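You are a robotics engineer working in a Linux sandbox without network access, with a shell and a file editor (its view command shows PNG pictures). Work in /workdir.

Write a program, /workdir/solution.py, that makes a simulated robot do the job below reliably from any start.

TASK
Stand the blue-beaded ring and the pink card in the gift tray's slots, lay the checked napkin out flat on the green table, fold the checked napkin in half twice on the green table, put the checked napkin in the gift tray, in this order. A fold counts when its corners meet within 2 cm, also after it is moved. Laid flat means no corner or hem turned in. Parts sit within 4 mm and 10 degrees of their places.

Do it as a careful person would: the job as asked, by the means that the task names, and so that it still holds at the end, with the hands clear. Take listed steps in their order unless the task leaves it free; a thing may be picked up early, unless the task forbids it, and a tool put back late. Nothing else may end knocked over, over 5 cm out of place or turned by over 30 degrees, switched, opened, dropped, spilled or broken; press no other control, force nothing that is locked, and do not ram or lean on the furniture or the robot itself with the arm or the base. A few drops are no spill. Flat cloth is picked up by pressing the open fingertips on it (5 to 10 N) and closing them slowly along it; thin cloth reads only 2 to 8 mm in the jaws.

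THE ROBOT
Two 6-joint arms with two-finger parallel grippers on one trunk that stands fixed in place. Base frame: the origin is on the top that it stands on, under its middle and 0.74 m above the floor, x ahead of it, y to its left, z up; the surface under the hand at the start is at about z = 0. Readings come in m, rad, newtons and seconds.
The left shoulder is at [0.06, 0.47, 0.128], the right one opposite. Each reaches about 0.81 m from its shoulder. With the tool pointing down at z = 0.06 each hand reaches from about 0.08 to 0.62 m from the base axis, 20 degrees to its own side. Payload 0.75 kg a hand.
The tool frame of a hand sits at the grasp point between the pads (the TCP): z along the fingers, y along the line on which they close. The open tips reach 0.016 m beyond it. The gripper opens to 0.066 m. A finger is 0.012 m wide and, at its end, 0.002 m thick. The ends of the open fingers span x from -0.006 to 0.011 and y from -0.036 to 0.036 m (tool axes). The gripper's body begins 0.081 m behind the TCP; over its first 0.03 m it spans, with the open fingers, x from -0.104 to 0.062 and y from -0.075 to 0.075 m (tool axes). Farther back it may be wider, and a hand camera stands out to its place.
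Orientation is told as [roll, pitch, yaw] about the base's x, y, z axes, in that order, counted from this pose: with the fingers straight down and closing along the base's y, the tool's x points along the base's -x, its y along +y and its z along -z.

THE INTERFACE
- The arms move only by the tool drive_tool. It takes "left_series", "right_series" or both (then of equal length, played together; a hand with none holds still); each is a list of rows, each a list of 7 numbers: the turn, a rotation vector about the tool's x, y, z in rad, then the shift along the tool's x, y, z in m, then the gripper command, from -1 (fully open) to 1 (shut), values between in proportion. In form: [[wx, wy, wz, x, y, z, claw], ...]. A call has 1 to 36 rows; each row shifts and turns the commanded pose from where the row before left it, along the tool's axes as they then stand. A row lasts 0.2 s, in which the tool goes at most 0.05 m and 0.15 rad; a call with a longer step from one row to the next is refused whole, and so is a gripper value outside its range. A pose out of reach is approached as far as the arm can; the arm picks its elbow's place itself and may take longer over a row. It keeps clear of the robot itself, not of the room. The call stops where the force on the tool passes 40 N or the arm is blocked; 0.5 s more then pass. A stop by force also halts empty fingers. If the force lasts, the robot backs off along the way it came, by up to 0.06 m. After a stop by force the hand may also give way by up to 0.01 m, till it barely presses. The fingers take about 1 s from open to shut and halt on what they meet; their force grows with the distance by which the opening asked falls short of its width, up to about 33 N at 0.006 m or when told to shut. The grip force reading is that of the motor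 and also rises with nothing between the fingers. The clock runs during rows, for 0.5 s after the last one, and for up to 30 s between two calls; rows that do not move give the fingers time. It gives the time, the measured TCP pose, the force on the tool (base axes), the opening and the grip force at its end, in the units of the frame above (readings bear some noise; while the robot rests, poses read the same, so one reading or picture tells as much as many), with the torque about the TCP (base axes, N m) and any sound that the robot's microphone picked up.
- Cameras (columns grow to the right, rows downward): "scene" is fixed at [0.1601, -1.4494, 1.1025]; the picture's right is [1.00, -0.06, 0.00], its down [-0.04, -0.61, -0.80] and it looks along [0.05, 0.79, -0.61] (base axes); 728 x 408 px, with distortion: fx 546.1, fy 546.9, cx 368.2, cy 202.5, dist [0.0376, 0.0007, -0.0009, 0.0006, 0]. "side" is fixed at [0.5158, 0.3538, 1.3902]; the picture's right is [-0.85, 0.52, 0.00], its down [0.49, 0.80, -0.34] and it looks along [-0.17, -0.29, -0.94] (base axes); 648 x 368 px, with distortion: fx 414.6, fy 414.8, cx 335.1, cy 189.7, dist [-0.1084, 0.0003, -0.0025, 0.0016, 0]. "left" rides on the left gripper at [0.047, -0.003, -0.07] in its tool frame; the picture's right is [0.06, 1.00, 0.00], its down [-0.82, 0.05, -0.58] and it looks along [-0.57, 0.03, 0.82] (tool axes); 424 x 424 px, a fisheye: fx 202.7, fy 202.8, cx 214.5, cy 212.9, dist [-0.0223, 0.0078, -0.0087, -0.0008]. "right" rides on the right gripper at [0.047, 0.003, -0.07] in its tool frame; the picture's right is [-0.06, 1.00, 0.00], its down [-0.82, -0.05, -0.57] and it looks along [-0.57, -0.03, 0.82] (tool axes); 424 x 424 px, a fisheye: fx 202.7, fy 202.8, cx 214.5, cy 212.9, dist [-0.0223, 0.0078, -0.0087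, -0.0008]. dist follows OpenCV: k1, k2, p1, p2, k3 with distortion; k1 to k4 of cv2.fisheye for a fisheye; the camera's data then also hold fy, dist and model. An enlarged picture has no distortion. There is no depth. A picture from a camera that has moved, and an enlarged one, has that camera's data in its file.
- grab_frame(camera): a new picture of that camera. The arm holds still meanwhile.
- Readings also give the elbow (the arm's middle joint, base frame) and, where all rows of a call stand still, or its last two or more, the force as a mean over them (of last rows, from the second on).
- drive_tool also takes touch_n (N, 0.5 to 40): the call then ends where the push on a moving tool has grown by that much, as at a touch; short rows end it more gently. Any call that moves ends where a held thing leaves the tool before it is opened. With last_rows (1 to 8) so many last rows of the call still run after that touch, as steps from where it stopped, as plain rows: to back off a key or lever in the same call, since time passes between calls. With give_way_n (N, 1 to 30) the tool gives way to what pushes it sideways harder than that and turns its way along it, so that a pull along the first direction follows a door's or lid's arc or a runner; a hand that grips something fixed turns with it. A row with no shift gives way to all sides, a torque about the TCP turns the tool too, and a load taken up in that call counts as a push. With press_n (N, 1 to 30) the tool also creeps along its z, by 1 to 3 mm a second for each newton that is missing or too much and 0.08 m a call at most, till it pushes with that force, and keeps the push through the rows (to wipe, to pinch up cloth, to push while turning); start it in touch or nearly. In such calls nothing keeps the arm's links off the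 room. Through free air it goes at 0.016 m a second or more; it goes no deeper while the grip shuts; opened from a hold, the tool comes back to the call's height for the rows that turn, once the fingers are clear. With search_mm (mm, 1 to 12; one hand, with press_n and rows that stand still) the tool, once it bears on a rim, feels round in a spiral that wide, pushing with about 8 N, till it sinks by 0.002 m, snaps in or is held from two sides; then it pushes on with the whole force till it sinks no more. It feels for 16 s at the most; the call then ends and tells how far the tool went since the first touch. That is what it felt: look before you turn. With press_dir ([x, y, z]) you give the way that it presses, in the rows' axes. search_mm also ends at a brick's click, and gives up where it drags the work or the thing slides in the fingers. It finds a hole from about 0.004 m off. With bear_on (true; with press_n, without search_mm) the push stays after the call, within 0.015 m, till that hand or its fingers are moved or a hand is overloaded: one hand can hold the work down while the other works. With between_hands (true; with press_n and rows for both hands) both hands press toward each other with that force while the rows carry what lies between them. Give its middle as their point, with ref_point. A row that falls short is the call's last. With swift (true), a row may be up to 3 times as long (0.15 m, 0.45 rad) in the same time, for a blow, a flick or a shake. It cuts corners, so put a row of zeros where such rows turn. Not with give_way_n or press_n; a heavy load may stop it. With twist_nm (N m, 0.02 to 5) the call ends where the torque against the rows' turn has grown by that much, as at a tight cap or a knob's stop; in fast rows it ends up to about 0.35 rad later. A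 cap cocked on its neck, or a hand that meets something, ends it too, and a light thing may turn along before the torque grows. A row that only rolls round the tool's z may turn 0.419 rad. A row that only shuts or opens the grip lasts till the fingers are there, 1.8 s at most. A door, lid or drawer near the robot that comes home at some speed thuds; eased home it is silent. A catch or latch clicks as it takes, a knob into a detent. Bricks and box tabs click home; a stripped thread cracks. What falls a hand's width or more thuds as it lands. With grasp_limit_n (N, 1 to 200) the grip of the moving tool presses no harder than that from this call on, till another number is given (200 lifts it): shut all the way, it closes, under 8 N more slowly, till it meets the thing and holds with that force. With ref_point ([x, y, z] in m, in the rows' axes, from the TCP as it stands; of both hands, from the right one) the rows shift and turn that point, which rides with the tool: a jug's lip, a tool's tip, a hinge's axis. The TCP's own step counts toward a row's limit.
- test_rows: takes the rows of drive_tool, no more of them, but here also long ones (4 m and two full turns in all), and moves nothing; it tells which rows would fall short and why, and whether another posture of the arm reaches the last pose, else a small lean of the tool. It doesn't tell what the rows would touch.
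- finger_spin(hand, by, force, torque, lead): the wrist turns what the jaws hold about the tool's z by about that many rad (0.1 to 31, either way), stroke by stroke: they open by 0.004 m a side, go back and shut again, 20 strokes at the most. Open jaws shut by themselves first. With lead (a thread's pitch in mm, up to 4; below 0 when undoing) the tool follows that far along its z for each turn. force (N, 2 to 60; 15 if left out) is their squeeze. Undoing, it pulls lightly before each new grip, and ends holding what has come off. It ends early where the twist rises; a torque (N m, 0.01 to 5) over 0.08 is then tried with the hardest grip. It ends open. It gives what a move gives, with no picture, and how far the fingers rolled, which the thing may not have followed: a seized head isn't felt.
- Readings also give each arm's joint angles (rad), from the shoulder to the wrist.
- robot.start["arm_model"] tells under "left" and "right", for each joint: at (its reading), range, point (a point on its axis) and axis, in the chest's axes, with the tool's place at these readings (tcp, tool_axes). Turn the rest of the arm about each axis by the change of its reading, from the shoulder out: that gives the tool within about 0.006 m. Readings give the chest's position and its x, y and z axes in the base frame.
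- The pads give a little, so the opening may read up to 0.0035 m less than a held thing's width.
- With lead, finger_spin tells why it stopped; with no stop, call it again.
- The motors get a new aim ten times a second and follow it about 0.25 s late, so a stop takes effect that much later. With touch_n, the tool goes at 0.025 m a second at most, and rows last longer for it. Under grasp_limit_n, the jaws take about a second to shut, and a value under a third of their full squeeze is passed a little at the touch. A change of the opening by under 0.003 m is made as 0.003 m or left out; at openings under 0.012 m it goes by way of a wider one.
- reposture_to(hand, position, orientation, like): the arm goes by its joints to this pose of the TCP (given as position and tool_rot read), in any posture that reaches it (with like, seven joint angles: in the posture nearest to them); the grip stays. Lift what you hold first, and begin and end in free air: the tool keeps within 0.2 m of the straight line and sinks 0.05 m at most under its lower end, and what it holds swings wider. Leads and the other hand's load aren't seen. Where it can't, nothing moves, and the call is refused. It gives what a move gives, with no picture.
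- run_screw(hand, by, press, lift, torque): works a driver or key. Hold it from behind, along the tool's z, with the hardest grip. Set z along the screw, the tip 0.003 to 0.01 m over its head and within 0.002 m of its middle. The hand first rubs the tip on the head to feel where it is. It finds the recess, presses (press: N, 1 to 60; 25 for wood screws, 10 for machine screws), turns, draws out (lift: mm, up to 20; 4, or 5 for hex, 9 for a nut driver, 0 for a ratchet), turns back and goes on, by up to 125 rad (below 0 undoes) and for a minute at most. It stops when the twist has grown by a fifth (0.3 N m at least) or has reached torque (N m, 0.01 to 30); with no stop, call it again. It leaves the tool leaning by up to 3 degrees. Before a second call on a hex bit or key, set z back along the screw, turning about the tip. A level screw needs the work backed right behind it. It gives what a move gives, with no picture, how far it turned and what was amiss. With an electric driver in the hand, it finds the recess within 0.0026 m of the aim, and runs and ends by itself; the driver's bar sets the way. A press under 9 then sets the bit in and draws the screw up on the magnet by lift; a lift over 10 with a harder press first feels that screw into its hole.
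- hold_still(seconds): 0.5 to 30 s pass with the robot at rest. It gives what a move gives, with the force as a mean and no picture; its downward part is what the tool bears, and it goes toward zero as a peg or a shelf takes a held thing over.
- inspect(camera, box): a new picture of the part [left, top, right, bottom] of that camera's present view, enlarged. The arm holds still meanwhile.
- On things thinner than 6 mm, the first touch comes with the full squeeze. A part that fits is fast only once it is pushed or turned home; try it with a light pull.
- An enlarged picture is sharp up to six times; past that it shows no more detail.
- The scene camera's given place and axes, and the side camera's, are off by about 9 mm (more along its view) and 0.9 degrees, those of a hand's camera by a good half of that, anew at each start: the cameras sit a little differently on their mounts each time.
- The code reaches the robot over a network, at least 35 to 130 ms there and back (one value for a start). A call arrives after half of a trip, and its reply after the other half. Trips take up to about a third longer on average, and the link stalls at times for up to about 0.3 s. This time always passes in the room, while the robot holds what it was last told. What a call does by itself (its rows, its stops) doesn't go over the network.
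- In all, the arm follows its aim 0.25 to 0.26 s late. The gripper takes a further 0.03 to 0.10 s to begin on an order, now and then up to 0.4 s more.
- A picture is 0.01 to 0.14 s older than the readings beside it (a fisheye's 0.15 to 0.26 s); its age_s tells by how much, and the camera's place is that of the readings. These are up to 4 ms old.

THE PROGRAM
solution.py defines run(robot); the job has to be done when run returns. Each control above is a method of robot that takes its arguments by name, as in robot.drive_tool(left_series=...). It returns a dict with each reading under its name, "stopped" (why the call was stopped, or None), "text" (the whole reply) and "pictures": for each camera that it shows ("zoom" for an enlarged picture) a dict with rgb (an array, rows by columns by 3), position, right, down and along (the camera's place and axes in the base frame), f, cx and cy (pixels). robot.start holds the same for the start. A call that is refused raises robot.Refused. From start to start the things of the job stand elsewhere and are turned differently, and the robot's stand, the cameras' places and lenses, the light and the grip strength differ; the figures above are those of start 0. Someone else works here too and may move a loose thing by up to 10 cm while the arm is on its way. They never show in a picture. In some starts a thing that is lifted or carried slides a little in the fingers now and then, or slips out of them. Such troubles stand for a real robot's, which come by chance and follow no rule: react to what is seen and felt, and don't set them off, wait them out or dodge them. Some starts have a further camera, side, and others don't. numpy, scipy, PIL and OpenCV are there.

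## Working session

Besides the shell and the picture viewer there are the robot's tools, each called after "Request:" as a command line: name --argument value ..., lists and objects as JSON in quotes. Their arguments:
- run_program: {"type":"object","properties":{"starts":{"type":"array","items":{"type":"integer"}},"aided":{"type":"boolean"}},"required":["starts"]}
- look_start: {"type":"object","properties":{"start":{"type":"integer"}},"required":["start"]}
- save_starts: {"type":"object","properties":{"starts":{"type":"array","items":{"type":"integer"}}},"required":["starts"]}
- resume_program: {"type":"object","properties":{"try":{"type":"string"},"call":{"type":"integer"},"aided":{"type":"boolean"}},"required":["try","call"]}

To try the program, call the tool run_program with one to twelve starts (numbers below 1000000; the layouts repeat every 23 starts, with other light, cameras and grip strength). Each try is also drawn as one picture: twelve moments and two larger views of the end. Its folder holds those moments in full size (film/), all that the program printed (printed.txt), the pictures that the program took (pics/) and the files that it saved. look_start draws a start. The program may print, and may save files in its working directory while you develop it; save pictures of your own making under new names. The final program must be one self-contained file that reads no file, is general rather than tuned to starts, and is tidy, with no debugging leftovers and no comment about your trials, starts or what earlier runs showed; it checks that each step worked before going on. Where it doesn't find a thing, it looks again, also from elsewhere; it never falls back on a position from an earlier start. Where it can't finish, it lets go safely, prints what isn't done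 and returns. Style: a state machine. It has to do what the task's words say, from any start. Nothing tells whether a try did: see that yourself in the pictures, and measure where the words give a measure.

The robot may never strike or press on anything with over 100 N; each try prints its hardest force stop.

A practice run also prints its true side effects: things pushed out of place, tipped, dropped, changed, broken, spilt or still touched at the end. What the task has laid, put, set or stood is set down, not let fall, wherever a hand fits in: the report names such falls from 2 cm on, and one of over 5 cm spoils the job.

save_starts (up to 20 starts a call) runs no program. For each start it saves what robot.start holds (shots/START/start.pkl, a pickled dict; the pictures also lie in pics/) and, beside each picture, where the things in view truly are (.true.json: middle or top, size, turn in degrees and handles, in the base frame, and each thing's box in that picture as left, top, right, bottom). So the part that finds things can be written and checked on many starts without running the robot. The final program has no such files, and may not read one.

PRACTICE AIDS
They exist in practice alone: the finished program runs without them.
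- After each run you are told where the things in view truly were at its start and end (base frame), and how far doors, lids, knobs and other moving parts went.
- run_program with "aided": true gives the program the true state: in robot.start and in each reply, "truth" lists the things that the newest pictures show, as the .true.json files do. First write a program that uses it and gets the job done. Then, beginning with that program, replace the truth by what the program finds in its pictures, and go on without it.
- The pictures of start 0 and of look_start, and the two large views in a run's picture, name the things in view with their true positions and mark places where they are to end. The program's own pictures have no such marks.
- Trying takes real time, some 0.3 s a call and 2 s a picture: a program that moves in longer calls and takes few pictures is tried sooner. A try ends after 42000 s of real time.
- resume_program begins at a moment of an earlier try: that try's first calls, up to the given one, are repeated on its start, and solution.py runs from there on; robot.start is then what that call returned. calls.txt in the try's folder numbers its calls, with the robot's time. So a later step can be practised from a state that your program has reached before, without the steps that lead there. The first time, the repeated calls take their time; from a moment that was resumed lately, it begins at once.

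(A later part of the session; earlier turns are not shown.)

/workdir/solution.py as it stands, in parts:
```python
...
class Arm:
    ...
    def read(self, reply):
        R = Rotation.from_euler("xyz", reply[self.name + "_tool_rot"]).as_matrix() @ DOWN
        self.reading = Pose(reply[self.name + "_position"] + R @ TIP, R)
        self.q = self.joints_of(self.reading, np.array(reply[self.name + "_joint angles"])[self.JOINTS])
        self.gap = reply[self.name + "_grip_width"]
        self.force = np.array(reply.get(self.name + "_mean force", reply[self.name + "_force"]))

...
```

```bash
cd /workdir && diff bak/solution_110.py solution.py; python -c "import ast;ast.parse(open('solution.py').read());print('parses')"; ls -l --time-style=full-iso solution.py bak/solution_110.py; grep -n "open(\|pickle\|truth\|# dev" solution.py | head
```

```text
2695c2695
< PATIENCE = 13400                                # seconds by the clock on the wall, after which the job is given up
---
> PATIENCE = 39000                                # seconds by the clock on the wall, after which the job is given up
parses
-rw-r--r-- 1 agent agent 156817 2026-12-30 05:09:50.948776268 +0000 bak/solution_110.py
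-rw-r--r-- 1 agent agent 156817 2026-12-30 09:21:41.180664787 +0000 solution.py
```

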